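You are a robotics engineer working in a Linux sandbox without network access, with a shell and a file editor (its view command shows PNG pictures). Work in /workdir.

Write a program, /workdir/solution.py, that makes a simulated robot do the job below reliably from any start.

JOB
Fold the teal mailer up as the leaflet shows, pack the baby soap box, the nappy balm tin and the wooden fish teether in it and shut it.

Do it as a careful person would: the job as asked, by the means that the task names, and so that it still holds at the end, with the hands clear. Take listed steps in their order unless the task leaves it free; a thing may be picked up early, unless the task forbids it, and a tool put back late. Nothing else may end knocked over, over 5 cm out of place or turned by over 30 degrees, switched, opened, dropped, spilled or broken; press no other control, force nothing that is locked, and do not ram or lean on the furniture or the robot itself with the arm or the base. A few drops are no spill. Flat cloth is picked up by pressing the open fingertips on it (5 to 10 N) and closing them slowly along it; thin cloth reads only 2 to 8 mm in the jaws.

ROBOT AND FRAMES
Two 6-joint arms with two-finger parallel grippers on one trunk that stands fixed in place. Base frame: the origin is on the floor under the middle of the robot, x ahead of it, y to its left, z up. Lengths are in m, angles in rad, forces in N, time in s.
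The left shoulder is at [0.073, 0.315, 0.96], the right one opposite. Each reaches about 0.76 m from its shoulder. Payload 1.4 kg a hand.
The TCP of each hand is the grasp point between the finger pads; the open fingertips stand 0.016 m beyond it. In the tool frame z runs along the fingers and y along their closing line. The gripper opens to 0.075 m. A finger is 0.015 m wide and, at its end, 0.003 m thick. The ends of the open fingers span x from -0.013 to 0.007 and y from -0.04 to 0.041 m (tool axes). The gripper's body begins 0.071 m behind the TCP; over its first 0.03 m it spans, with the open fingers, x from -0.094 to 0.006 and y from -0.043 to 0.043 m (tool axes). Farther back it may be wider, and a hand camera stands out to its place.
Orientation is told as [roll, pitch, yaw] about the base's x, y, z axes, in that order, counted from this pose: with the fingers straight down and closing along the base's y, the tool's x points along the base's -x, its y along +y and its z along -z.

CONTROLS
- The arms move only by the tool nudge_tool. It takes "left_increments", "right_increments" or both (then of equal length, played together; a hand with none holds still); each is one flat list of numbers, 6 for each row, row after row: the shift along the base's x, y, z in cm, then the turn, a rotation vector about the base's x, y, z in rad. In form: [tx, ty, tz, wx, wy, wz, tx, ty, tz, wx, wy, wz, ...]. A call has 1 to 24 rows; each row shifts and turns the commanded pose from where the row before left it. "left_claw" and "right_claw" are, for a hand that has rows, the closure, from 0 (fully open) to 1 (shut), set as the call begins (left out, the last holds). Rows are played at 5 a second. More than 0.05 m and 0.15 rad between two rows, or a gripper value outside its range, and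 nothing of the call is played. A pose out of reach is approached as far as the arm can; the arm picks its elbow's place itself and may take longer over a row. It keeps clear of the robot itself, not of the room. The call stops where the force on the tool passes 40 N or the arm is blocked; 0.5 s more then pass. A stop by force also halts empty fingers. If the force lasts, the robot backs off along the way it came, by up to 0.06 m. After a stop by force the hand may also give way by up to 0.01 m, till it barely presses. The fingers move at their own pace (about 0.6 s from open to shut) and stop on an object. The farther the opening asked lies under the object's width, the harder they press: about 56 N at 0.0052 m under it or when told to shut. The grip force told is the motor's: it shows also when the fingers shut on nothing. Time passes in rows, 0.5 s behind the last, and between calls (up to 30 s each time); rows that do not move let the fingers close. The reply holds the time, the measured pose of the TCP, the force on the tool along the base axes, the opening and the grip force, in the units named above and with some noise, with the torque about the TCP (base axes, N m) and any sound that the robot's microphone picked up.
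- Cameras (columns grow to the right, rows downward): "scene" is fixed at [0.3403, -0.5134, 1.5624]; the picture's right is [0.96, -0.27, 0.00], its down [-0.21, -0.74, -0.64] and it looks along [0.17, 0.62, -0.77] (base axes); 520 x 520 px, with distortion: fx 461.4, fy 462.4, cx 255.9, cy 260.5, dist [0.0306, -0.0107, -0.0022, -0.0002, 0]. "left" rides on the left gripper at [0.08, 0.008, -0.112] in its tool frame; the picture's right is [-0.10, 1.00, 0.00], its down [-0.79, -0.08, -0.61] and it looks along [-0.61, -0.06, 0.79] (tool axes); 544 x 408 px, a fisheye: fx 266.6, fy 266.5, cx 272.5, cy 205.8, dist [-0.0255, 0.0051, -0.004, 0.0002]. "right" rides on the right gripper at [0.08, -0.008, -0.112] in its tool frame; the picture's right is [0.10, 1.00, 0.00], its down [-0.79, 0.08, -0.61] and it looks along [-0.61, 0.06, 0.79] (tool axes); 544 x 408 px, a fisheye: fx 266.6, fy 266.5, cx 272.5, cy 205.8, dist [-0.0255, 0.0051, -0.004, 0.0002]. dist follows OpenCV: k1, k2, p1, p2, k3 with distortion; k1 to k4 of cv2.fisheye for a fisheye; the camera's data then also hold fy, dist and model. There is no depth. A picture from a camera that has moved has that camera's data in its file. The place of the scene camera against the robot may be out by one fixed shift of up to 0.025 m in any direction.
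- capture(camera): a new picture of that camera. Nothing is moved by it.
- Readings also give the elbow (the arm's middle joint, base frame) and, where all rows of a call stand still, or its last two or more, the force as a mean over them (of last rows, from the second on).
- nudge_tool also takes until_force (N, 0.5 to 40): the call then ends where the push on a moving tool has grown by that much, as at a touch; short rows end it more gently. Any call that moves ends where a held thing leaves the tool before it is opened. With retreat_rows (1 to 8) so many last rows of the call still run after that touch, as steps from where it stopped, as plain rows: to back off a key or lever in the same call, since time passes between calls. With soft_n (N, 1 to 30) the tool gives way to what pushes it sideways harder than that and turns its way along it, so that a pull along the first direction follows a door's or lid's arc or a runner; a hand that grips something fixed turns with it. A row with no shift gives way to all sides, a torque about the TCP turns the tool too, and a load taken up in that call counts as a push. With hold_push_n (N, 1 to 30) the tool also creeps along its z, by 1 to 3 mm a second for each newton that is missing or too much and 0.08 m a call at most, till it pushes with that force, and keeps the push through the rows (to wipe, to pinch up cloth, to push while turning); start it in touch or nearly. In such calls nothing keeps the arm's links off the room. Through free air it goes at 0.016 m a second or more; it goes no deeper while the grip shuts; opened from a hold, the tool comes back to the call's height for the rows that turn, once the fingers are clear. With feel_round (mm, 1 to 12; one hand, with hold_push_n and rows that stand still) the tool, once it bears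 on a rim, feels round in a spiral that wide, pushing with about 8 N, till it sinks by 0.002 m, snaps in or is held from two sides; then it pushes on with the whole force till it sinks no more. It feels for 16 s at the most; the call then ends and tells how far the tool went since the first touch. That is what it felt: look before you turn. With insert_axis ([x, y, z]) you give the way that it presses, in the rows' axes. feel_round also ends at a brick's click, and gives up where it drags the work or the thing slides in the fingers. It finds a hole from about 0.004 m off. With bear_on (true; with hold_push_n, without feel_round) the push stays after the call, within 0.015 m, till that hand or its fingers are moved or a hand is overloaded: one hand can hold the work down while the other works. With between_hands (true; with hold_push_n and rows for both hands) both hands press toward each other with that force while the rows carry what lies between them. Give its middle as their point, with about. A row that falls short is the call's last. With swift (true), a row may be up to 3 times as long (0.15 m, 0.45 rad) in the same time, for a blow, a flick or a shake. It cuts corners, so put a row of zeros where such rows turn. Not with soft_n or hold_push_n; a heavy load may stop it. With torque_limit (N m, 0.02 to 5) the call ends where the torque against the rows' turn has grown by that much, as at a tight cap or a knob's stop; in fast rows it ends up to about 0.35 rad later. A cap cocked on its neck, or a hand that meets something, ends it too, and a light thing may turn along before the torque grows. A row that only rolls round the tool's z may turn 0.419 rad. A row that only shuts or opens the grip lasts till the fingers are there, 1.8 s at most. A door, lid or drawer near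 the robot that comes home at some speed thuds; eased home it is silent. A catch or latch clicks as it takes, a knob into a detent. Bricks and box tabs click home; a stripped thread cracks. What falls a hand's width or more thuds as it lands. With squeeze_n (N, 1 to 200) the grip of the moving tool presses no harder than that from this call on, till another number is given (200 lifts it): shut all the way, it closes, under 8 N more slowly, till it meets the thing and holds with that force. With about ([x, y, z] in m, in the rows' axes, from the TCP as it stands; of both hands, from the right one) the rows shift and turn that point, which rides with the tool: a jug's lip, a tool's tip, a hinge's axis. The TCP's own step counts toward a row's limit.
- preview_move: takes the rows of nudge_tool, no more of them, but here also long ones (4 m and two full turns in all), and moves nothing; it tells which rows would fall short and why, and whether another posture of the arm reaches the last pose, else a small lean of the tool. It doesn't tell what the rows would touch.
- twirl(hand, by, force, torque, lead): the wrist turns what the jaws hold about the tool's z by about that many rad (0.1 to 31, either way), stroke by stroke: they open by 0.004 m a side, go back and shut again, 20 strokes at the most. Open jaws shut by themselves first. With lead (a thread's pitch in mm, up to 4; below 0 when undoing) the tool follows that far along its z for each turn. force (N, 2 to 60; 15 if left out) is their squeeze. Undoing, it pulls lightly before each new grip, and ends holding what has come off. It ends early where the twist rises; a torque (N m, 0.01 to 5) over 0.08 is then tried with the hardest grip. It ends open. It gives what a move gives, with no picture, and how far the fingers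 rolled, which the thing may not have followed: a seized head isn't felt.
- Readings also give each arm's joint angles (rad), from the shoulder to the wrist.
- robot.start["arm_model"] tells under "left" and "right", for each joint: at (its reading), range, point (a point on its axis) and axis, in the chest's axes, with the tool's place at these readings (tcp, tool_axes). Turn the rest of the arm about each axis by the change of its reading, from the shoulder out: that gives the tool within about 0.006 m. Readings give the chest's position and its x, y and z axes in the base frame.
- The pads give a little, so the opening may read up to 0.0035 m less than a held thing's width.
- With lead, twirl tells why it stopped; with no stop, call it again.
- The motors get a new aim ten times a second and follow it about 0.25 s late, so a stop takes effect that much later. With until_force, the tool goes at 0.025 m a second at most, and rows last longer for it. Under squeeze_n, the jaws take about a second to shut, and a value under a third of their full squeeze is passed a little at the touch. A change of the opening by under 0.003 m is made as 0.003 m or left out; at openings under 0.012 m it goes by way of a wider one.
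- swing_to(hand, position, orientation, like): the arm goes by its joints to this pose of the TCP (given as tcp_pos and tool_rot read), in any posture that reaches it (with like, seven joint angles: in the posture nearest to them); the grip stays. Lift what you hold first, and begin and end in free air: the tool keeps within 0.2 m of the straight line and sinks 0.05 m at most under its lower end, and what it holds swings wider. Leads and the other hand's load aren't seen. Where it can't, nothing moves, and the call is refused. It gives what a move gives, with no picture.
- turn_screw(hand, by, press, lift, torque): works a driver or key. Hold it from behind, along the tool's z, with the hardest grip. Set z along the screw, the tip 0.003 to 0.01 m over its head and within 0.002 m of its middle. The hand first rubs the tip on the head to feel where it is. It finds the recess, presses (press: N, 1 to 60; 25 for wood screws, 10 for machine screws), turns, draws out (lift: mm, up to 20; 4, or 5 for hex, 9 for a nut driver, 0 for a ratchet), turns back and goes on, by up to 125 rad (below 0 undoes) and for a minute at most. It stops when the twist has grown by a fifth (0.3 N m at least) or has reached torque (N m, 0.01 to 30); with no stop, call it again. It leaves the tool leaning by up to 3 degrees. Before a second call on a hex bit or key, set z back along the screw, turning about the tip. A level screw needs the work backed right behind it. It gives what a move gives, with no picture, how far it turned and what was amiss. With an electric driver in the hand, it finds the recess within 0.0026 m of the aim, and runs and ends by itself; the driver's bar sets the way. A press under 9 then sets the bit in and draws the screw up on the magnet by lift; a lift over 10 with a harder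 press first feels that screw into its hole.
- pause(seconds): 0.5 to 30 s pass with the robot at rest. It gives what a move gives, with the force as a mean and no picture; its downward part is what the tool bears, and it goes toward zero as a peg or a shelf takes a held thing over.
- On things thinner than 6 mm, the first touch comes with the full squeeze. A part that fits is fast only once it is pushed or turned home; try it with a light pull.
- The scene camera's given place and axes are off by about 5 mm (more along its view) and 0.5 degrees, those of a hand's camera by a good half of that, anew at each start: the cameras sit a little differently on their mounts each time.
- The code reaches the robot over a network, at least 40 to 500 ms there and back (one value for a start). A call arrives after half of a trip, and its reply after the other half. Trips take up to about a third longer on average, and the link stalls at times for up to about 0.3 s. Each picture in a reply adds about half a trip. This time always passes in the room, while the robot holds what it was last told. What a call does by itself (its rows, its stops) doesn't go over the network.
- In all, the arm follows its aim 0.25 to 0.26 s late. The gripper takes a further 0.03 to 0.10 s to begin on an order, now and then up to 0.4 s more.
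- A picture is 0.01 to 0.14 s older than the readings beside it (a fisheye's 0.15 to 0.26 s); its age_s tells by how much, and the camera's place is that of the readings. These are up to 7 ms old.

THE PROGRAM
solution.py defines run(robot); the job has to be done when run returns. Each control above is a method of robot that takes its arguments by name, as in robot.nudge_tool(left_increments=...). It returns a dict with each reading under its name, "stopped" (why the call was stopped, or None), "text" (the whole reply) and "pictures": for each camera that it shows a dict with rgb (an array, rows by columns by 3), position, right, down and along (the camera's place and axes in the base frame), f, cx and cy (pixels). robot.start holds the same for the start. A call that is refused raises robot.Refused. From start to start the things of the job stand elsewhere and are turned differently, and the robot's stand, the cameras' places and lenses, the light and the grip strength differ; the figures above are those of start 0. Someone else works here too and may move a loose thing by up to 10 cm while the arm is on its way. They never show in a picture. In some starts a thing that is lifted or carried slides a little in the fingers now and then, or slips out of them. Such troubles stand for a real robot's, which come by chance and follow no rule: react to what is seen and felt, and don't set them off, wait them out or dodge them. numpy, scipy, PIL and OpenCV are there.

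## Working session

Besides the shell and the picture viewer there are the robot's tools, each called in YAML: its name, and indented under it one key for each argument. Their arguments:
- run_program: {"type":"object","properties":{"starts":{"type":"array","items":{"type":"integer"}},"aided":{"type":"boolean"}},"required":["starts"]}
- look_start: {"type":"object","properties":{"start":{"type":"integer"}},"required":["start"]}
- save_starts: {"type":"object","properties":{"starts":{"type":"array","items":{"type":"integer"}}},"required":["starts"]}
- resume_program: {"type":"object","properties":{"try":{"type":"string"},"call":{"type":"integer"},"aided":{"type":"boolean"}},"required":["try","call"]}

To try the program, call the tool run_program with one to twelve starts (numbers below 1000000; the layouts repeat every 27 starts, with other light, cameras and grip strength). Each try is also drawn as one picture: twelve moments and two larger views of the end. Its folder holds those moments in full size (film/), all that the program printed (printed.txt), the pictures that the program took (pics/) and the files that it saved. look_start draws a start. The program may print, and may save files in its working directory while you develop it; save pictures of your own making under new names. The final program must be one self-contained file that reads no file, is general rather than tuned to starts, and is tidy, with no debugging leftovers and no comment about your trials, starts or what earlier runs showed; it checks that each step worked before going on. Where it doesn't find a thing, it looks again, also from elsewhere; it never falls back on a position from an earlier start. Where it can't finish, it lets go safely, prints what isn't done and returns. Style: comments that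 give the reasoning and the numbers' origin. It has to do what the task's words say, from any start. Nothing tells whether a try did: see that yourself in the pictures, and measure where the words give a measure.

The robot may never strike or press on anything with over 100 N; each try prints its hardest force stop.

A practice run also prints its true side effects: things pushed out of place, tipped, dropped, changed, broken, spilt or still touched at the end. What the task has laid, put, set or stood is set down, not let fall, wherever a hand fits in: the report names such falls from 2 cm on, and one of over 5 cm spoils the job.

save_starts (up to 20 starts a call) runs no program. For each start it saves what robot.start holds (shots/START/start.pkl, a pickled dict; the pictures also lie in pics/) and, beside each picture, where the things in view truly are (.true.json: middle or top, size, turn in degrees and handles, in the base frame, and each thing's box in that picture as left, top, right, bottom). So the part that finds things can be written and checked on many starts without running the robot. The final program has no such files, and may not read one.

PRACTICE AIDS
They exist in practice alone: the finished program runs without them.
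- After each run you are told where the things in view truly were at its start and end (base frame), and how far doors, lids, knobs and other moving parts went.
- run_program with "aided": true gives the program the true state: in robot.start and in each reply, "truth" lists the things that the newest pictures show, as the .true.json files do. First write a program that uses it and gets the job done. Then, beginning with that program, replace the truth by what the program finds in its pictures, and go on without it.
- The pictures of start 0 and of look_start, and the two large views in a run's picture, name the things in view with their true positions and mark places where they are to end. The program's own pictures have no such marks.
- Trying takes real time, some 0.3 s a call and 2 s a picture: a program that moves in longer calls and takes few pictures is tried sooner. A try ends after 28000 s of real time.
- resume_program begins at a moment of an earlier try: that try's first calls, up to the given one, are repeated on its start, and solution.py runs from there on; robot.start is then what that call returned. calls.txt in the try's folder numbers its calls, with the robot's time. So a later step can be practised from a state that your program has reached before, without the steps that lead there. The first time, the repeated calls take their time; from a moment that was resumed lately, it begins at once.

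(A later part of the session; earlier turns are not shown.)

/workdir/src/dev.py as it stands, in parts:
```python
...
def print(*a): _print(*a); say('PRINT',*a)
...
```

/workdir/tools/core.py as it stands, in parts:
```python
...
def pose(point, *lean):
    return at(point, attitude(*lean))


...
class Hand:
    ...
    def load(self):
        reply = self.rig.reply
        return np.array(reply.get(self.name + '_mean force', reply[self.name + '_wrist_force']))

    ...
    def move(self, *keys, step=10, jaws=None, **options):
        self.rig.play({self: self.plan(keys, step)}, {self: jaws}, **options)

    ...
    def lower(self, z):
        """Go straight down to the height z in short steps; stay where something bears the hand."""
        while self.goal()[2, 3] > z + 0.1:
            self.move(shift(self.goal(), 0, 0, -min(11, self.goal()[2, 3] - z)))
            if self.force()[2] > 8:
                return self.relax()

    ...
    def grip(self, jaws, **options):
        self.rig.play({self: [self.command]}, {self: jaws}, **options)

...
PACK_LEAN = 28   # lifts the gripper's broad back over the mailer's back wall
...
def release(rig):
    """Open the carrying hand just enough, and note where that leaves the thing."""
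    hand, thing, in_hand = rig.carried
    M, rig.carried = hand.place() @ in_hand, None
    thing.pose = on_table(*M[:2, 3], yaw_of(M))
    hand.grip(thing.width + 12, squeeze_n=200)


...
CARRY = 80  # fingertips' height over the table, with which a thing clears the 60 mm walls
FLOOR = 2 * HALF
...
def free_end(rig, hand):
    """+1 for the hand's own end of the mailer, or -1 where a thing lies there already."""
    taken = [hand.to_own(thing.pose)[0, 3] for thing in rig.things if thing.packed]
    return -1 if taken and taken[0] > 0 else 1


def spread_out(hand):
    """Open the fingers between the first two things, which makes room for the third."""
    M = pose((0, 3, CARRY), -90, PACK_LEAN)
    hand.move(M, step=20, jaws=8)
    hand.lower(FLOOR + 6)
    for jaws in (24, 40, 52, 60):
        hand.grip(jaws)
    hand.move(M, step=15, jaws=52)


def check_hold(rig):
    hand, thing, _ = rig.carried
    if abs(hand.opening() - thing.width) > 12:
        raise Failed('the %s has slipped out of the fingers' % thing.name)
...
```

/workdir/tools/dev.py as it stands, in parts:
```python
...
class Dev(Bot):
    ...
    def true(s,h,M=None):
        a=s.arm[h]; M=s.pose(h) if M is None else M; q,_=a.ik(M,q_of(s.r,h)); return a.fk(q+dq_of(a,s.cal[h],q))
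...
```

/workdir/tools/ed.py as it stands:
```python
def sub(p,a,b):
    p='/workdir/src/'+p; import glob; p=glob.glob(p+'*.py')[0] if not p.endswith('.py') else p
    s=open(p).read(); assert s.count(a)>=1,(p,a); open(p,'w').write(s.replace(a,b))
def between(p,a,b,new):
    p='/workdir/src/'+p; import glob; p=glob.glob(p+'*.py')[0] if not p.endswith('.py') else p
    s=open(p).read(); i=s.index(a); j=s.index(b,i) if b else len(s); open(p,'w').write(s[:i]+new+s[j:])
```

View /workdir/runs/135_start68/film.png

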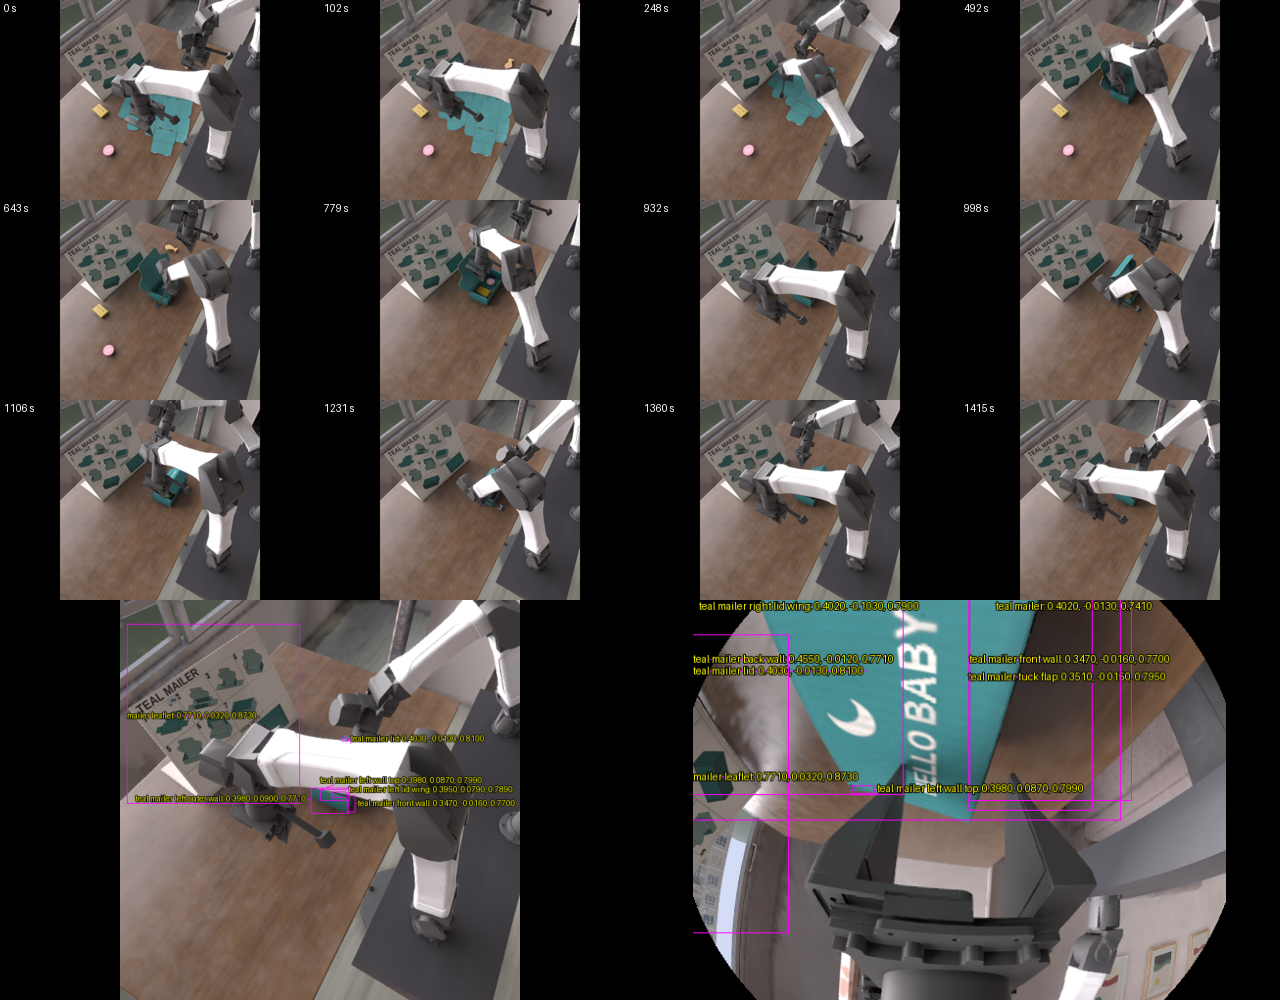

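```bash
cd /workdir; for d in runs/12[5-9]_* runs/13[0-9]_*; do if [ -f $d/log.txt ]; then a=$(awk '/==== pack_fish/{f=1} f&&/released/{l=$0} END{print l}' $d/log.txt); [ -n "$a" ] && echo "$d $a"; fi; done; sed -n 236,292p runs/135_start68/log.txt | cut -c1-160
```

```text
runs/129_start45 #645 released soap(-60 3 12 y-93 t0) balm(63 7 12 y16 t0) fish(-2 4 12 y90 t0)
runs/129_start48 #601 released soap(-60 5 12 y86 t0) balm(60 6 12 y-73 t0) fish(-2 5 12 y-90 t0)
runs/129_start49 #935 released soap(-58 4 12 y-95 t0) balm(64 4 12 y-86 t0) fish(-3 2 12 y-91 t0)
runs/129_start50 #580 released soap(-57 5 12 y85 t0) balm(62 3 12 y-96 t0) fish(-3 2 12 y-89 t0)
runs/129_start51 #561 released soap(-59 3 12 y84 t0) balm(61 4 12 y-142 t0) fish(-1 6 12 y-90 t0)
runs/129_start52 #552 released soap(-58 4 12 y-94 t0) balm(63 2 12 y-51 t0) fish(-1 1 12 y-89 t0)
runs/129_start53 #814 released soap(-61 4 12 y-92 t0) balm(65 4 12 y83 t0) fish(-1 2 12 y91 t0)
runs/134_start56 #520 released soap(-57 6 12 y85 t0) balm(63 4 12 y-167 t0) fish(-2 -2 12 y-88 t0)
runs/134_start64 #484 released soap(-57 5 12 y-93 t0) balm(62 4 12 y-50 t0) fish(-1 2 12 y-88 t0)
runs/135_start65 #524 released soap(-59 5 12 y-96 t0) balm(66 2 12 y89 t0) fish(-3 2 12 y-92 t0)
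runs/135_start66 #477 released soap(-59 6 12 y-94 t0) balm(61 4 12 y-163 t0) fish(-0 4 12 y91 t0)
runs/135_start67 #485 released soap(-58 7 12 y-94 t0) balm(63 -0 12 y70 t0) fish(-1 1 12 y-89 t0)
runs/135_start68 #509 released soap(-58 6 12 y-93 t0) balm(66 3 12 y-7 t0) fish(2 6 12 y94 t0)
runs/135_start69 #665 released soap(-58 -0 12 y-91 t180) balm(63 -3 12 y-29 t0) fish(-1 5 12 y-89 t0)
runs/135_start70 #548 released soap(-59 6 12 y-95 t0) balm(62 6 12 y101 t0) fish(0 3 12 y91 t0)
runs/135_start71 #487 released soap(-59 5 12 y88 t0) balm(65 2 12 y16 t0) fish(-1 2 12 y88 t0)
runs/135_start72 #523 released soap(-62 4 12 y-93 t0) balm(62 1 12 y16 t0) fish(-3 7 12 y91 t0)
runs/135_start73 #475 released soap(-57 4 12 y-94 t0) balm(63 -1 12 y50 t0) fish(-1 3 12 y-89 t0)
runs/135_start74 #469 released soap(-60 1 12 y87 t0) balm(62 6 12 y-142 t0) fish(-2 5 12 y90 t0)
==== pack_tin at call 414, t=696, real 555
#417 look pack left 296/352 err (2 1 -0.0) moved (2 -2 0.1) back 89/89 lid -28/-29 | off:  
  #419 sight_thing:1129 l [465  61  76] lag [ 0 -1 -1] F [ 1  2 -1] op 75.0 
#421 seek balm 130 1.22 [478. 466.] err (-1 1 94.4)
  #422 pick:1163 l [466  62  29] lag [ 0 -1 -2] F [0 0 2] op 75.0 
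  #423 lower:844 l [465  62  18] lag [ 1 -1 -2] F [1 0 2] op 75.0 
  #424 lower:844 l [465  60   6] lag [ 0  0 -1] F [1 1 1] op 75.0 
  #425 pick:1166 l [465  61   6] lag [ 0  0 -1] F [0 0 1] op 47.8 
#425 picked nappy balm tin 47.8
   ! 426 stopped in row 2 (left hand): the held thing left the tool; the commanded pose is now the measured one
  #426 put_in:1704 l [465  61  34] lag [0 0 0] F [ 0  2 -2] op 29.1 
PRINT pack: a move was stopped (stopped in row 2 (left hand): the held thing left the tool; the commanded pose is now the measured one); trying again
  #427 relax:867 l [464  61  34] lag [1 0 1] F [0 1 0] op 0.6 
  #428 relax:867 r [333 -53 200] lag [ 0  0 -1] F [ 0  0 -1] op 0.0 
  #429 let_go:1974 l [464  61  34] lag [1 0 0] F [ 0  0 -1] op 25.6 
  #430 let_go:1975 l [464  37  78] lag [1 0 0] F [ 0  3 -1] op 25.6 
  #431 let_go:1974 r [334 -53 200] lag [ 0  0 -1] F [0 0 0] op 25.0 
  #432 let_go:1975 r [332 -57 251] lag [ 2 -1 -1] F [ 0 -3 -2] op 25.0 
  #433 let_go:1978 l [463  36 108] lag [2 1 1] F [ 0  0 -1] op 25.6 
  #434 let_go:1979 l [463  38 129] lag [ 1 -1  1] F [-1  0 -3] op 25.6 
  #435 let_go:1979 l [328 -56 199] lag [ 1 -1  1] F [ 0  1 -1] op 25.6 
  #436 let_go:1979 r [331 -53 203] lag [ 0  0 -3] F [0 2 1] op 25.0 
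  #437 find_things:1065 l [358 -67 231] lag [ 1  0 -1] F [-1 -3 -2] op 0.0 
  #440 find_things:1067 l [330 -58 200] lag [-1  1  0] F [1 1 0] op 0.0 
#440 seek balm 290 1.31 [478. 464.] err (0 2 89.4)
#443 look pack left 281/334 err (2 1 0.0) moved (0 -0 0.0) back 89/89 lid -29/-29 | off:  
  #445 sight_thing:1129 l [464  61  76] lag [ 0  0 -1] F [1 1 1] op 74.7 
#447 seek balm 130 1.21 [477. 465.] err (-1 1 89.4)
  #448 pick:1163 l [464  60  30] lag [ 0  0 -3] F [ 0 -1  2] op 74.7 
  #449 lower:844 l [464  60  18] lag [ 1  0 -2] F [ 0 -1  0] op 74.7 
  #450 lower:844 l [463  60   6] lag [ 1  0 -1] F [0 0 1] op 74.7 
  #451 pick:1166 l [464  60   6] lag [ 1  0 -1] F [0 0 1] op 47.8 
#451 picked nappy balm tin 47.8
  #452 put_in:1704 l [463  59  34] lag [1 0 1] F [ 1  3 -3] op 47.8 
  #453 put_in:1705 l [189 -21  34] lag [1 1 1] F [ 0  1 -3] op 47.8 
#455 seek balm 24 0.82 [393. 190.] err (-0 -1 90.4)
  #456 put_in:1714 l [-39   0  78] lag [-3  3  2] F [ 4 -3 -1] op 47.8 
  #457 lower:844 l [-41   2  70] lag [-1  1 -1] F [0 0 1] op 47.8 
  #458 lower:844 l [-42   2  59] lag [ 0  1 -1] F [0 0 1] op 47.8 
  #459 lower:844 l [-42   2  48] lag [ 0  1 -1] F [0 0 2] op 47.8 
  #460 lower:844 l [-43   3  38] lag [ 1  0 -2] F [-1 -1  1] op 47.8 
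  #461 lower:844 l [-42   2  27] lag [ 0  0 -2] F [ 0 -1  1] op 47.8 
  #462 lower:844 l [-43   3  16] lag [ 1  0 -2] F [ 2 -2  1] op 47.8 
  #463 lower:844 l [-42   3  10] lag [ 0 -1 -2] F [0 0 1] op 47.8 
  #464 release:1179 l [-43   4  10] lag [ 1 -1 -2] F [ 2 -2  1] op 59.8 
#464 released soap(-41 4 12 y-90 t0) balm(43 2 12 y-8 t0) fish(309 140 9 y91 t0)
  #465 put_in:1721 l [-42   4  86] lag [ 0 -1  2] F [0 0 0] op 59.8 
#468 look pack left 286/337 err (2 2 -0.1) moved (-0 1 -0.3) back 88/89 lid -27/-29 | off:  
#469 seek balm 30 1.28 [417. -42.] err (2 1 90.4)
  #470 spread_out:1689 l [ 1  2 80] lag [-1  1  0] F [-3  2  0] op 8.0 
  #471 lower:844 l [-1  3 71] lag [ 1  0 -2] F [0 0 1] op 8.0 
  #472 lower:844 l [-1  3 61] lag [ 1  0 -3] F [-1 -1  2] op 8.0 
  #473 lower:844 l [-1  4 50] lag [ 1 -1 -3] F [ 1 -1  2] op 8.0 
  #474 lower:844 l [ 0  3 37] lag [ 0  0 -1] F [ 2 -3  1] op 8.0 
  #475 lower:844 l [-2  4 27] lag [ 2 -1 -2] F [ 0 -1  2] op 8.0 
  #476 lower:844 l [-1  4 17] lag [ 1 -1 -3] F [1 0 1] op 8.0 
  #477 lower:844 l [-1  4 12] lag [ 1 -1 -3] F [ 1 -1  2] op 8.0 
```

```bash
cd /workdir; cat src/p1_mailer.py; cat src/p4_hand.py
```

```text
# -------------------------------------------------------------------------------- the mailer

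HALF = 1.4  # half the card's thickness; the creases lie in its middle


def cutting_plan():
    """Panels as name: (parent, point on the crease, its axis, outline, the outline's cut edges).

    The sizes are those of the flat blank, measured in rectified pictures. A positive angle folds
    a panel the way that the leaflet shows.
    """
    def both(half):
        return half + [(-u, v) for u, v in half[::-1]]

    plan = {
        'floor': (None, (0, 0), (1, 0), both([(103.3, -54), (103.3, 54)]), []),
        'front': ('floor', (0, -54), (-1, 0), both([(11.5, -112.6), (99.8, -112.6), (99.8, -54)]),
                  [0, 4]),
        'back': ('floor', (0, 54), (1, 0), both([(99.8, 54), (99.8, 111.9)]), []),
        'lid': ('back', (0, 111.9), (1, 0), both([(92.3, 111.9), (92.3, 216.6)]), []),
        'tuck': ('lid', (0, 216.6), (1, 0),
                 both([(88.5, 216.6), (86.5, 254), (82, 264), (72, 269.7)]), range(7)),
    }
    ear = [(99.8, 57), (146, 57), (150.3, 61), (150.3, 94.3), (126.3, 109.1), (99.8, 110.6)]
    wing = [(92.3, 113.5), (100, 115), (110, 120), (122, 131), (133, 145.3), (141, 159),
            (141, 194), (92.3, 210.2)]
    for s, side in ((1, ' right'), (-1, ' left')):
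        for name, parent, outline, cuts in (
                ('front ear', 'front', [(u, -v) for u, v in ear], range(5)),
                ('back ear', 'back', ear, range(5)),
                ('outer', 'floor', [(103.3, -56.1), (161.4, -56.1), (161.4, 56.1), (103.3, 56.1)],
                 [0, 2]),
                ('top', 'outer' + side, [(161.4, -52), (168.1, -52), (168.1, 52), (161.4, 52)], []),
                ('inner', 'top' + side,
                 [(168.1, -52.1), (224.9, -49.1), (224.9, 49.1), (168.1, 52.1)], range(3)),
                ('wing', 'lid', wing, range(7))):
            plan[name + side] = (parent, (s * outline[0][0], 0), (0, -s),
                                 [(s * u, v) for u, v in outline], cuts)
    return {name: (parent, np.r_[point, 0.0], np.r_[axis, 0.0], np.array(outline, float), cuts)
            for name, (parent, point, axis, outline, cuts) in plan.items()}


PANELS = cutting_plan()
NAMES = list(PANELS)
MIDDLE = (0, 45, 0)  # the flat blank's centre of area
OUTLINE = np.vstack([np.c_[p[3], np.zeros(len(p[3]))] for p in PANELS.values()])


def panel(name, *angles):
    """A panel's frame, given the angles of the creases from the floor out to it."""
    if name == 'floor':
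        return at((0, 0, HALF))
    parent, point, axis = PANELS[name][:3]
    return panel(parent, *angles[:-1]) @ about(point, spin(axis, np.radians(angles[-1])))


def panel_frames(angles):
    """For each panel, the transform from the flat blank's coordinates to the mailer's frame."""
    frames = {'floor': at((0, 0, HALF))}
    for name in NAMES[1:]:
        parent, point, axis = PANELS[name][:3]
        frames[name] = frames[parent] @ about(point, spin(axis, np.radians(angles.get(name, 0))))
    return frames


def carried_by(hinge):
    """Which panels move when this crease is folded."""
    moved = {hinge}
    for name in NAMES:
        if PANELS[name][0] in moved:
            moved.add(name)
    return np.array([name in moved for name in NAMES])


def edge_samples():
    """A point every 5 mm round each panel: its panel, place, outward normal, and if it is cut."""
    rows = []
    for k, (_, _, _, outline, cuts) in enumerate(PANELS.values()):
        for i, (a, b) in enumerate(zip(outline, np.roll(outline, -1, 0))):
            out = np.array([b[1] - a[1], a[0] - b[0]]) / norm(b - a)
            out *= np.sign(out @ (a - outline.mean(0)))
            n = max(1, int(norm(b - a) / 5))
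            rows += [(k, np.r_[a + (b - a) * (j + 0.5) / n, 0], np.r_[out, 0], i in cuts)
                     for j in range(n)]
    return [np.array(column) for column in zip(*rows)]


EDGE_PANEL, EDGE_POINT, EDGE_OUT, EDGE_CUT = edge_samples()


def crosses(frames, eye, points, skip=None):
    """How far along each sight line the first panel is, from 0 at `eye` to 1 at the point."""
    first = np.full(len(points), np.inf)
    for k, M in enumerate(frames):
        back = inverse(M)
        o = apply(back, eye)
        d = apply(back, points) - o
        t = -o[2] / np.where(np.abs(d[:, 2]) < 1e-9, 1e-9, d[:, 2])
        outline = PANELS[NAMES[k]][3]
        side = np.roll(outline, -1, 0) - outline
        rel = (o[:2] + t[:, None] * d[:, :2])[:, None] - outline
        area = side[:, 0] * rel[..., 1] - side[:, 1] * rel[..., 0]
        hit = (t > 0) & ((area >= 0).all(1) | (area <= 0).all(1))
        if skip is not None:
            hit &= skip != k
        first = np.where(hit, np.minimum(first, t), first)
    return first


# ------------------------------------------------------------------------------------ moving

FREE = np.zeros(3)
ROW = (30, 0.125)  # mm and rad in one row, safely under the robot's limits
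HOME = on_table(400, 0, -90)  # where both arms reach all of the mailer
REST = pose((330, -40, 200), -90, 5)  # beside it, out of the other arm's way


class Hand:
    """One hand. Poses are its fingertips', in the mailer's frame, mirrored for the left hand."""

    def __init__(self, rig, name):
        self.rig, self.name, self.side = rig, name, ' ' + name
        self.arm = Arm(rig.robot.start, name)
        self.flip = np.diag([1.0 if name == 'right' else -1.0, 1, 1, 1])
        self.sag = np.zeros(3)  # how far the arm comes to rest from its command
        self.jaws = 75          # the opening last asked for
        self.restart()

    def restart(self):
        """Take the measured pose as the command, as the robot does after a stop."""
        self.command, self.aim, self.push = self.read(), self.place(), FREE

    def read(self):
        reply = self.rig.reply
        R = Rotation.from_euler('xyz', reply[self.name + '_tool_rot']).as_matrix()
        return at(1000 * np.array(reply[self.name + '_tcp_pos']), R @ np.diag([-1.0, 1, -1]))

    def joints(self):
        return self.arm.solve(self.read() @ TIP)[0]

    def load(self):
        reply = self.rig.reply
        return np.array(reply.get(self.name + '_mean force', reply[self.name + '_wrist_force']))

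    def place(self):
        """Where the fingertips truly are, in the base frame."""
        q, load = self.joints(), self.load()
        load = load * np.clip(norm(load) / 3 - 1, 0, 1)  # the first 3 N are joint friction
        return self.arm.truly(q + FLEX * (self.arm.levers(q) @ load))

    def axes(self):
        return (self.rig.box @ self.flip)[:3, :3]

    def to_base(self, M):
        return self.rig.box @ self.flip @ M @ np.diag([1, self.flip[0, 0], 1, 1])

    def to_own(self, M):
        return self.flip @ inverse(self.rig.box) @ M @ np.diag([1, self.flip[0, 0], 1, 1])

    def fixed(self, M):
        """The pose that M would be with the mailer at HOME."""
        return self.flip @ inverse(self.rig.box) @ HOME @ self.flip @ M

    def goal(self):
        return self.to_own(self.aim)

    def tip(self):
        return self.to_own(self.place())[:3, 3]

    def lag(self):
        return norm(self.goal()[:3, 3] - self.tip())

    def force(self):
        return self.axes().T @ self.load()

    def opening(self):
        return 1000 * self.rig.reply[self.name + '_opening']

    def margin(self, *poses):
        """The least room that these poses leave to the joints' limits and the robot's trunk."""
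        room = []
        for M in map(self.to_base, poses):
            corners = apply(M, [(78, 0, -128), (-46, 0, -206), (-92, 0, -96)])
            trunk = np.maximum(corners[:, 0] - 190, corners[:, 2] - 920).min()
            room += [self.arm.solve(inverse(self.arm.stand()) @ M)[1], trunk / 125]
        return min(room)

    def order(self, M, push):
        """The command that brings the fingertips to M (base frame) while they push with `push`.

        At the end of its reach, the hand leans towards the shoulder as far as it has to.
        """
        x, y, _ = M[:3, 3] - self.arm.points[0]
        across = np.array([y, -x, 0]) / np.hypot(x, y)
        for lean in np.radians(range(0, 15)):
            leant = about(M[:3, 3], spin(across, lean)) @ M
            true = self.arm.solve(inverse(self.arm.stand()) @ leant)[0]
            q = true - self.arm.misreading(true - self.arm.misreading(true))
            q += (1 / STIFFNESS + FLEX) * (self.arm.levers(q) @ push)
            q[-1] = np.clip(q[-1], *self.arm.limits[-1] + (0.03, -0.03))
            command = shift(self.arm.forward(q)[0], *-self.sag)
            miss = norm((self.arm.stand() @ self.arm.forward(true)[0] - M)[:3, 3])
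            if self.arm.solve(command)[1] > 0.01 and miss < 10:
                return command @ inverse(TIP)
        raise Failed('a pose is out of the reach of the %s arm' % self.name)

    def plan(self, keys, step):
        """Commands through the keys, each a pose or a (pose, force), `step` mm apart."""
        rows = []
        for key in keys:
            M, push = key if isinstance(key, tuple) else (key, FREE)
            M, push, A = self.to_base(M), self.axes() @ push, self.aim
            n = int(np.ceil(max(1, norm((M - A)[:3, 3]) / step, norm(push - self.push) / 5,
                                norm(turn_between(A, M)) / min(0.12, 0.012 * step))))
            rows += [self.order(blend(A, M, t), self.push + t * (push - self.push))
                     for t in np.arange(1, n + 1) / n]
            self.aim, self.push = M, push
        return rows

    def move(self, *keys, step=10, jaws=None, **options):
        self.rig.play({self: self.plan(keys, step)}, {self: jaws}, **options)

    def travel(self, *keys, jaws=None):
        """A quick move through free air, which also shows how far the arm sags."""
        self.move(*keys, step=35, jaws=jaws)
        self.sag = self.sag + 0.3 * ((self.read() - self.command)[:3, 3] - self.sag)

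    def arc(self, M):
        """The way to M by even joint turns, which stays within reach, kept from dipping."""
        a, b = self.arm.solve(self.aim)[0], self.arm.solve(self.to_base(M))[0]
        n, floor = int(np.abs(b - a).max() / 0.3) + 1, min(self.goal()[2, 3], M[2, 3])
        keys = [self.to_own(self.arm.forward(a + (b - a) * i / n)[0]) for i in range(1, n)]
        return [shift(K, 0, 0, max(0, floor - K[2, 3])) for K in keys] + [M]

    def fly(self, M, jaws=None):
        self.travel(*self.arc(M), jaws=jaws)

    def rise(self, z):
        if self.goal()[2, 3] < z:
            self.move(shift(self.goal(), 0, 0, z - self.goal()[2, 3]), step=20)

    def lower(self, z):
        """Go straight down to the height z in short steps; stay where something bears the hand."""
        while self.goal()[2, 3] > z + 0.1:
            self.move(shift(self.goal(), 0, 0, -min(11, self.goal()[2, 3] - z)))
            if self.force()[2] > 8:
                return self.relax()

    def rest(self):
        if norm((self.goal() - self.fixed(REST))[:3, 3]) > 20:
            self.rise(130)
            self.fly(self.fixed(REST))

    def grip(self, jaws, **options):
        self.rig.play({self: [self.command]}, {self: jaws}, **options)

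    def holds_card(self):
        return self.jaws == 0 and 1.2 < self.opening() < 5

    def pinch(self, what):
        self.grip(0)
        if not self.holds_card():
            raise Failed('the %s hand missed the %s' % (self.name, what))

    def relax(self):
        """Stop pushing, and stay where the fingertips are."""
        self.aim, self.push = self.place(), FREE
        self.move(self.goal())

    def withdraw(self, jaws, distance):
        if self.push.any():
            self.relax()
        self.grip(jaws)
        self.move(backed(self.goal(), distance), step=12)

    def press_on(self, M, press):
        """Hold the card down with shut fingertips."""
        self.rise(M[2, 3] + 30)
        self.fly(shift(M, 0, 0, 30), jaws=0)
        self.touch(M, press)

    def touch(self, M, press):
        """Step down until the fingers bear near M, press there, and return that pose."""
        self.move(shift(M, 0, 0, 5))
        idle = min(2, self.force()[2])
        for z in np.arange(2, -14, -2.5):
            self.move(shift(M, 0, 0, z))
            if self.force()[2] > max(7, idle + 6):  # clear of the joints' friction
                break
        M = at(self.tip(), M[:3, :3])
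        self.aim, self.push = self.to_base(M), -self.load()
        self.move((M, (0, 0, -press)))
        return M

    def follow(self, M, push, most=14):
        """Go to M against a crease, and return the push that should make up for the lag."""
        self.move((M, push), step=8)
        lag = M[:3, 3] - self.tip()
        levers = self.arm.levers(self.joints()) @ self.axes()
        give = 1000 * levers.T @ (levers * (1 / STIFFNESS + FLEX)[:, None])
        push = push + 0.8 * np.linalg.solve(give + np.eye(3), lag)
        return push * min(1, most / (norm(push) + 1e-9))

    def parts(self, own_camera):
        """The arm as convex parts in the base frame, for masking it in pictures."""
        M, parts = self.place(), hand_parts(self.opening())
        if own_camera:
            return [apply(M, part) for part in parts]
        parts.append(block((-20, 98), (-22, 22), (-108, -150)))
        cube, joints = block(*[(-42, 42)] * 3), self.arm.forward(self.joints())[1]
        return ([apply(M, part) for part in parts]
                + [np.vstack([a + cube, b + cube]) for a, b in zip(joints[1:], joints[2:])])


class Rig:
    """The robot's two hands and cameras, and what is known of the mailer."""

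    def __init__(self, robot):
        self.robot, self.reply = robot, robot.start
        self.box, self.angles = HOME, {}
        self.left, self.right = self.hands = Hand(self, 'left'), Hand(self, 'right')
        self.soap, self.tin, self.fish = self.things = things_to_pack()
        self.calibration = Calibration(self.hands)
        self.carried, self.heard = None, ''

    def other(self, hand):
        return self.left if hand is self.right else self.right

    def call(self, control, **arguments):
        try:
            self.reply = getattr(self.robot, control)(**arguments)
        except self.robot.Refused as refusal:
            raise Failed('the robot refused a move: %s' % refusal)
        self.heard += ' '.join(re.findall(r'heard: (.*)', self.reply['text']))

    def play(self, paths, jaws, **options):
        """Send the hands' commands as rows of increments, 24 at a time."""
        paths = {hand: list(path) for hand, path in paths.items()}
        while any(paths.values()):
            arguments, sent = {}, {}
            for hand, path in paths.items():
                sent[hand] = rows = [hand.command]
                while path and len(rows) <= 24:
                    A, B = rows[-1], path[0]
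                    size = max(norm((B - A)[:3, 3]) / ROW[0], norm(turn_between(A, B)) / ROW[1])
                    rows.append(path.pop(0) if size <= 1 else blend(A, B, 1 / np.ceil(size)))
            for hand, rows in sent.items():
                rows += rows[-1:] * (max(map(len, sent.values())) - len(rows))
                arguments[hand.name + '_increments'] = [
                    float(x) for A, B in zip(rows, rows[1:])
                    for x in np.r_[(B - A)[:3, 3] / 10, turn_between(A, B)]]
                if jaws.get(hand) is not None:
                    hand.jaws = jaws[hand]
                    arguments[hand.name + '_claw'] = float(1 - np.clip(hand.jaws, 0, 75) / 75)
            before = {hand: hand.read() for hand in self.hands}
            self.call('nudge_tool', **arguments, **options)
            for hand, rows in self.unplayed(sent, before).items():
                paths[hand] = rows + paths.get(hand, [])

    def unplayed(self, sent, before):
        """Note what the last call has made of the commands, and return the rows still to play."""
        text, stopped = self.reply['text'], self.reply['stopped']
        # Card sliding out of the fingers does no harm, but it makes each arm stay where it is. A
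        # hand that was only pressing then springs back a little, and has to take up its push again.
        slip = re.search(r'stopped in row (\d+).*held thing left', text)
        if slip and not self.carried:
            left = {}
            for hand in self.hands:
                if hand in sent:
                    left[hand], hand.command = sent[hand][int(slip[1]):], hand.read()
                else:
                    left[hand] = [blend(before[hand], hand.command, t) for t in (0.5, 0.8, 1)]
                    hand.command = before[hand]
            return left
        if stopped:
            for hand in self.hands:
                hand.restart()
            raise Failed('a move was stopped (%s)' % stopped)
        # A row that falls short ends the call, and only that hand's command changes.
        shorts = re.findall(
            r'(left|right) hand out of reach.*?row (\d+).*?([\d.]+) m and ([\d.]+) rad', text)
        last = min([int(short[1]) for short in shorts] + [max(map(len, sent.values())) - 1])
        for hand, rows in sent.items():
            hand.command = rows[last]
        for name, _, metres, rad in shorts:
            hand = getattr(self, name)
            hand.command = hand.read()
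            if float(metres) > 0.012 or float(rad) > 0.15:
                hand.restart()
                raise Failed('a pose is out of the reach of the %s arm' % name)
        return {hand: rows[last + 1:] for hand, rows in sent.items()}

    def view(self, hand):
        """A picture from this hand at rest, its camera placed by the arm's calibration."""
        self.call('pause', seconds=0.5)  # the picture is up to 0.26 s older than the readings
        picture = self.robot.capture(camera=hand.name)['pictures'][hand.name]
        axes = Rotation.from_matrix(np.c_[picture['right'], picture['down'], picture['along']])
        hand.mount = inverse(hand.read() @ TIP) @ at(1000 * np.array(picture['position']),
                                                     axes.as_matrix())
        view = View(picture, hand.place() @ hand.mount @ hand.arm.camera())
        for other in self.hands:
            for part in other.parts(other is hand):
                view.hide(part)
        return view
```

```bash
cd /workdir; python3 - <<'E'
import json,glob
seen=set()
for f in sorted(glob.glob('shots/*/pics/*scene.true.json')+glob.glob('shots/*/*scene.true.json')):
    d=json.load(open(f)); d=d if isinstance(d,list) else d.get('things',d)
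    for t in d:
        if not t['name'].startswith(('teal','mailer')): 
            k=(t['name'],tuple(t.get('size',[])))
            if k not in seen: seen.add(k); print(k)
E
for d in runs/129_* runs/13[45]_*; do if [ -f $d/log.txt ]; then echo $d $(grep "spread_out" $d/log.txt | tail -2 | head -1 | cut -c20-80) '|' $(awk '/==== pack_fish/{f=1} f&&/release:/{l=$0} END{print l}' $d/log.txt | cut -c20-80) $(awk '/==== pack_fish/{f=1} f&&/released/{l=$0} END{print l}' $d/log.txt | sed 's/ y[-0-9]* t0//g'); fi; done; cat src/p2_arm.py | sed -n 1,40p; grep -n "def hand_parts" -A22 src/p*.py
```

```text
('baby soap box', (0.075, 0.048, 0.019))
('nappy balm tin', (0.05, 0.05, 0.019))
('wooden fish teether', (0.088, 0.046, 0.018))
runs/129_start45 668 l [0 4 9] lag [ 0 -1 -1] F [-2 1 0] op 60.3 | r [ 0 20 11] lag [ 0 -1 -2] F [ 2 -2 1] op 56.0 #645 released soap(-60 3 12) balm(63 7 12) fish(-2 4 12)
runs/129_start48 668 l [0 2 9] lag [0 1 0] F [0 0 1] op 60.1 | r [ 1 -10 10] lag [-1 0 -1] F [ 1 -1 1] op 55.9 #601 released soap(-60 5 12) balm(60 6 12) fish(-2 5 12)
runs/129_start49 668 l [ 0 3 10] lag [ 0 0 -1] F [-1 1 0] op 59.8 | r [ 0 -14 8] lag [ 0 0 -1] F [0 0 1] op 56.0 #935 released soap(-58 4 12) balm(64 4 12) fish(-3 2 12)
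runs/129_start50 668 l [-1 1 9] lag [1 2 0] F [-1 1 0] op 59.9 | r [ -1 -12 11] lag [ 1 0 -2] F [ 1 -1 1] op 55.9 #580 released soap(-57 5 12) balm(62 3 12) fish(-3 2 12)
runs/129_start51 668 l [1 2 9] lag [-1 1 0] F [-1 0 0] op 59.8 | r [ 0 -12 9] lag [ 0 -1 -2] F [ 1 -1 2] op 56.2 #561 released soap(-59 3 12) balm(61 4 12) fish(-1 6 12)
runs/129_start52 668 l [ 0 2 10] lag [ 0 1 -1] F [0 0 1] op 59.7 | r [ 0 -16 7] lag [ 0 1 -1] F [ 1 -1 1] op 56.0 #552 released soap(-58 4 12) balm(63 2 12) fish(-1 1 12)
runs/129_start53 668 l [1 4 8] lag [-1 -1 0] F [0 0 0] op 60.4 | r [ 0 16 7] lag [0 0 0] F [ 2 -2 1] op 56.2 #814 released soap(-61 4 12) balm(65 4 12) fish(-1 2 12)
runs/134_start56 685 l [-1 2 8] lag [1 1 0] F [0 1 0] op 59.8 | r [ 1 -18 6] lag [-1 0 -1] F [ 1 -1 1] op 55.8 #520 released soap(-57 6 12) balm(63 4 12) fish(-2 -2 12)
runs/134_start64 685 l [-2 4 11] lag [ 2 -1 -2] F [ 1 -2 1] op 60.2 | r [ 0 -13 9] lag [ 0 0 -1] F [ 1 -1 1] op 56.0 #484 released soap(-57 5 12) balm(62 4 12) fish(-1 2 12)
runs/135_start65 692 l [-2 3 8] lag [2 0 1] F [-1 1 1] op 59.7 | r [ 0 -11 9] lag [ 0 -1 -1] F [ 2 -2 1] op 55.8 #524 released soap(-59 5 12) balm(66 2 12) fish(-3 2 12)
runs/135_start66 692 l [ 1 2 10] lag [-1 1 -1] F [0 0 1] op 60.2 | r [ 0 18 9] lag [ 0 0 -1] F [ 2 -2 1] op 56.0 #477 released soap(-59 6 12) balm(61 4 12) fish(-0 4 12)
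runs/135_start67 692 l [ 0 4 10] lag [ 0 -1 -1] F [0 0 0] op 60.6 | r [ 1 -13 9] lag [-1 1 -1] F [ 2 -1 1] op 55.8 #485 released soap(-58 7 12) balm(63 -0 12) fish(-1 1 12)
runs/135_start68 692 l [-2 4 12] lag [ 2 -1 -3] F [1 0 1] op 60.0 | r [ 1 20 10] lag [-1 -1 -1] F [0 0 1] op 55.8 #509 released soap(-58 6 12) balm(66 3 12) fish(2 6 12)
runs/135_start69 692 l [-1 5 10] lag [ 1 -2 -1] F [0 0 0] op 59.7 | r [ 0 -13 9] lag [ 0 0 -1] F [0 1 1] op 55.9 #665 released soap(-58 -0 12 y-91 t180) balm(63 -3 12) fish(-1 5 12)
runs/135_start70 692 l [0 2 9] lag [0 1 0] F [-1 1 0] op 59.9 | r [-1 18 8] lag [ 1 0 -1] F [ 1 -1 1] op 56.0 #548 released soap(-59 6 12) balm(62 6 12) fish(0 3 12)
runs/135_start71 692 l [-1 6 10] lag [ 1 -3 -1] F [1 0 1] op 59.8 | r [ 0 16 8] lag [ 0 1 -1] F [ 2 -2 1] op 56.1 #487 released soap(-59 5 12) balm(65 2 12) fish(-1 2 12)
runs/135_start72 692 l [1 3 9] lag [-1 0 0] F [0 0 0] op 59.8 | r [ 0 20 10] lag [ 0 -1 -1] F [-1 1 0] op 56.1 #523 released soap(-62 4 12) balm(62 1 12) fish(-3 7 12)
runs/135_start73 692 l [-1 3 10] lag [ 1 0 -1] F [0 0 1] op 59.8 | r [ 0 -11 10] lag [ 0 1 -1] F [-1 1 0] op 55.8 #475 released soap(-57 4 12) balm(63 -1 12) fish(-1 3 12)
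runs/135_start74 692 l [ 0 4 10] lag [ 0 -1 -1] F [0 0 1] op 59.5 | r [ 1 18 8] lag [-1 1 1] F [-1 1 0] op 56.2 #469 released soap(-60 1 12) balm(62 6 12) fish(-2 5 12)
# ---------------------------------------------------------------------------------- the arms

JOINTS = [0, 1, 3, 4, 5, 6]  # the third of the seven readings belongs to no real joint
TIP = at((2, 0, 16.5))       # the fingertips' middle in the tool frame
# Newton metres for a radian between a joint's aim and its motor, and radians that a newton metre
# bends behind the motor: found by pushing on the table.
STIFFNESS = np.array([300, 400, 350, 16, 15, 11.0])
FLEX = np.array([0.001, 0.0011, 0.0011, 0.005, 0.005, 0.005])


class Arm:
    """Kinematics of one arm, from its joints to the fingertips, and the errors of its readings."""

    def __init__(self, start, name):
        model = start['arm_model'][name]
        chest = at(1000 * np.array(start['chest position']))
        self.zero = np.array(model['at'])[JOINTS]
        self.limits = np.array(model['range'])[JOINTS]
        self.points = apply(chest, 1000 * np.array(model['point'])[JOINTS])
        self.axes = np.array(model['axis'], float)[JOINTS]
        self.axes /= np.linalg.norm(self.axes, axis=1, keepdims=True)
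        tool = Rotation.from_matrix(np.array(model['tool_axes']).T).as_matrix()
        self.tool = chest @ at(1000 * np.array(model['tcp']), tool) @ TIP
        self.errors = USUAL_ERRORS.copy()
        # With all joints at zero the arm stands upright, which shows its link lengths.
        M, p, axes = self.forward(np.zeros(6))
        wrist, forearm = np.r_[p[5, 0], p[4, 1:]], p[3] - p[2]
        self.sense = np.sign(axes[0, 2])
        self.shoulder = np.array([p[1, 0] - p[0, 0], p[1, 2]])
        self.links = p[2, 2] - p[1, 2], np.hypot(forearm[0], forearm[2]), wrist[2] - p[3, 2]
        self.crank = np.arctan2(forearm[0], forearm[2])
        self.wrist = apply(inverse(M), wrist)

    def forward(self, q):
        """The fingertips' pose, and a point on each joint's axis with its direction."""
        R, p, points, axes = np.eye(3), np.zeros(3), [], []
        for point, axis, angle in zip(self.points, self.axes, q - self.zero):
            points.append(R @ point + p)
            axes.append(R @ axis)
            R = R @ spin(axis, angle)
src/p3_view.py:7:def hand_parts(opening):
src/p3_view.py-8-    """Convex parts of a hand in the fingertips' frame, after the sizes given for the gripper."""
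src/p3_view.py-9-    profile = [(3, 0), (-4, 0), (-44, -44), (-96, -70), (3, -40), (3, -80), (-96, -80)]
src/p3_view.py-10-    finger = np.array([(x, opening / 2 + t, z) for x, z in profile for t in (0, 2 - 0.31 * z)])
src/p3_view.py-11-    parts = [finger, finger * (1, -1, 1)]
src/p3_view.py-12-    parts.append(block((-96, 8), np.linspace(-52, 52, 7), (-76, -98, -120)))
src/p3_view.py-13-    parts.append(block((-78, -14), (-32, 0, 32), (-110, -160, -210)))
src/p3_view.py-14-    return parts
src/p3_view.py-15-
src/p3_view.py-16-
src/p3_view.py-17-class View:
src/p3_view.py-18-    """One picture with the camera's pose, its tealness, and where the robot is in the way."""
src/p3_view.py-19-
src/p3_view.py-20-    def __init__(self, picture, pose):
src/p3_view.py-21-        self.lens, self.pose, self.rgb = picture, pose, picture['rgb']
src/p3_view.py-22-        soft = cv2.GaussianBlur(self.rgb.astype(np.float32), (0, 0), 0.7)
src/p3_view.py-23-        # Green and blue over red, against the brightness: card reads about 0.5, in shadow too,
src/p3_view.py-24-        # and wood, the things and the robot read 0 or less.
src/p3_view.py-25-        self.teal = (soft[..., 1:].mean(-1) - soft[..., 0]) / (soft.mean(-1) + 12)
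src/p3_view.py-26-        self.clear = np.zeros(self.teal.shape, np.uint8)
src/p3_view.py-27-        self.clear[3:-3, 3:-3] = 1
src/p3_view.py-28-        if picture['model'] == 'fisheye':  # its picture ends in a circle
src/p3_view.py-29-            rows, columns = np.indices(self.teal.shape)
```

```bash
cd /workdir; python3 - <<'E'
import sys; sys.path.insert(0,'tools')
from ed import *
sub('p7','''    """Open the fingers between the first two things, which makes room for the third."""
    M = pose((0, 3, CARRY), -90, PACK_LEAN)
    hand.move(M, step=20, jaws=8)
    hand.lower(FLOOR + 6)
    for jaws in (24, 40, 52, 60):
        hand.grip(jaws)
    hand.move(M, step=15, jaws=52)
''','''    """Open the fingers between the first two things, which makes room for the third.

    The gap is made 66 mm wide and a little towards the first thing, which is the narrower. That
    keeps both within 86 mm of the middle; farther out, the lid's wings would come down on them.
    """
    M = pose((-2 * free_end(hand.rig, hand), 3, CARRY), -90, PACK_LEAN)
    hand.move(M, step=20, jaws=8)
    hand.lower(FLOOR + 6)
    for jaws in (24, 38, 48, 54):
        hand.grip(jaws)
    hand.move(M, step=15, jaws=46)
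''')
sub('p5','hand.grip(thing.width + 12, squeeze_n=200)','hand.grip(thing.width + 9, squeeze_n=200)')
E
grep -n "PRINT" runs/135_start69/log.txt runs/135_start65/log.txt; awk '/==== slide_blank/{f=1} /==== lift_wing/{f=0} f' runs/135_start69/log.txt | cut -c1-150 | head -90
```

```text
runs/135_start69/log.txt:57:PRINT park: the baby soap box could not be picked up; trying again
runs/135_start69/log.txt:208:PRINT roll_side: the right side wall has not come up; trying again
runs/135_start69/log.txt:437:PRINT ok 799
runs/135_start65/log.txt:196:PRINT roll_side: a move was stopped (stopped in row 2 (left hand): the force on the tool passed its limit at 40 N (the readings are from after the stop); the commanded pose is now the measured one); trying again
runs/135_start65/log.txt:413:PRINT ok 659
==== slide_blank at call 59, t=114, real 62
#63 seek soap 290 0.73 [679. 462.] err (18 11 -91.1)
#63 seek balm 290 0.92 [531. 386.] err (0 -4 110.9)
#63 seek fish 290 0.63 [692. 476.] err (365 -560 106.9)
#67 seek soap 290 0.62 [ 467. -160.] err (-500 415 12.9)
#67 seek fish 290 1.28 [ 466. -154.] err (-1 1 -1.1)
#71 seek soap 290 1.19 [692. 451.] err (4 2 -179.1)
#74 sight right True surprise 7 err (0 -0 0.7) mid [442.  81.] yaw -104.2
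#77 seek fish 130 1.26 [ 467. -151.] err (1 -2 0.9)
#81 picked wooden fish teether 44.9
#85 released soap(-418 200 9 y-147 t0) balm(-316 61 9 y-15 t0) fish(345 271 9 y-78 t0)
#91 seek balm 130 1.28 [533. 386.] err (-1 -3 110.9)
#95 picked nappy balm tin 48.1
#99 released soap(-419 199 9 y-146 t0) balm(-250 108 9 y-15 t0) fish(345 271 9 y-77 t0)
#103 seek soap 130 1.18 [695. 450.] err (2 -1 178.9)
#113 touch left [453.9 329.8  23. ] F [ 1.  4. -2.]
#119 seek soap 130 0.95 [703. 451.] err (1 0 178.9)
#122 seek soap 130 0.96 [716. 452.] err (-2 -13 0.9)
#127 seek soap 290 0.68 [688. 461.] err (15 11 -91.1)
#131 seek soap 290 0.52 [ 331. -521.] err (-795 670 -109.1)
#135 seek soap 290 1.18 [700. 453.] err (3 2 -179.1)
#138 seek soap 130 1.07 [708. 455.] err (2 -6 0.9)
#148 touch left [480.1 334.1  23.9] F [1. 4. 5.]
#154 seek soap 130 1.08 [700. 452.] err (2 3 178.9)
#157 seek soap 130 1.11 [705. 454.] err (3 -2 -179.1)
#167 touch left [479.5 328.6  24.1] F [1. 4. 7.]
#173 seek soap 130 0.85 [697. 455.] err (8 -32 1.9)
#178 seek soap 290 0.81 [670. 455.] err (14 -5 -86.1)
#182 seek soap 290 0.46 [ 323. -173.] err (-527 466 -14.1)
#186 seek soap 290 0.96 [662. 442.] err (3 5 -0.1)
#189 seek soap 130 0.83 [690. 457.] err (12 -25 -0.1)
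#195 touch left [445.9 310.2  45.9] F [1. 4. 0.]
#200 seek soap 130 1.36 [633. 435.] err (2 34 -0.1)
#203 seek soap 130 1.35 [627. 434.] err (2 40 -0.1)
#212 touch left [435.6 258.   23. ] F [-1. -3.  6.]
#218 seek soap 130 1.35 [573. 421.] err (3 8 1.9)
#226 touch left [422.7 203.   23.6] F [-0. -4.  7.]
PRINT park: the baby soap box could not be picked up; trying again
#240 seek soap 130 1.40 [511. 404.] err (1 3 0.9)
#244 picked baby soap box 47.4
#248 released soap(-274 -50 10 y-76 t180) balm(-250 108 9 y-15 t0) fish(345 271 9 y-77 t0)
#254 sight right True surprise 6 err (0 0 0.2) mid [442.  81.] yaw -104.1
#260 touch left [199.7  81.3   4.8] F [ 0. -1. 10.]
#266 touch right [39.  46.4  3.8] F [ 1. -2.  8.]
#271 sight right True surprise 4 err (88 -0 13.2) mid [421.   6.] yaw -91.2
```

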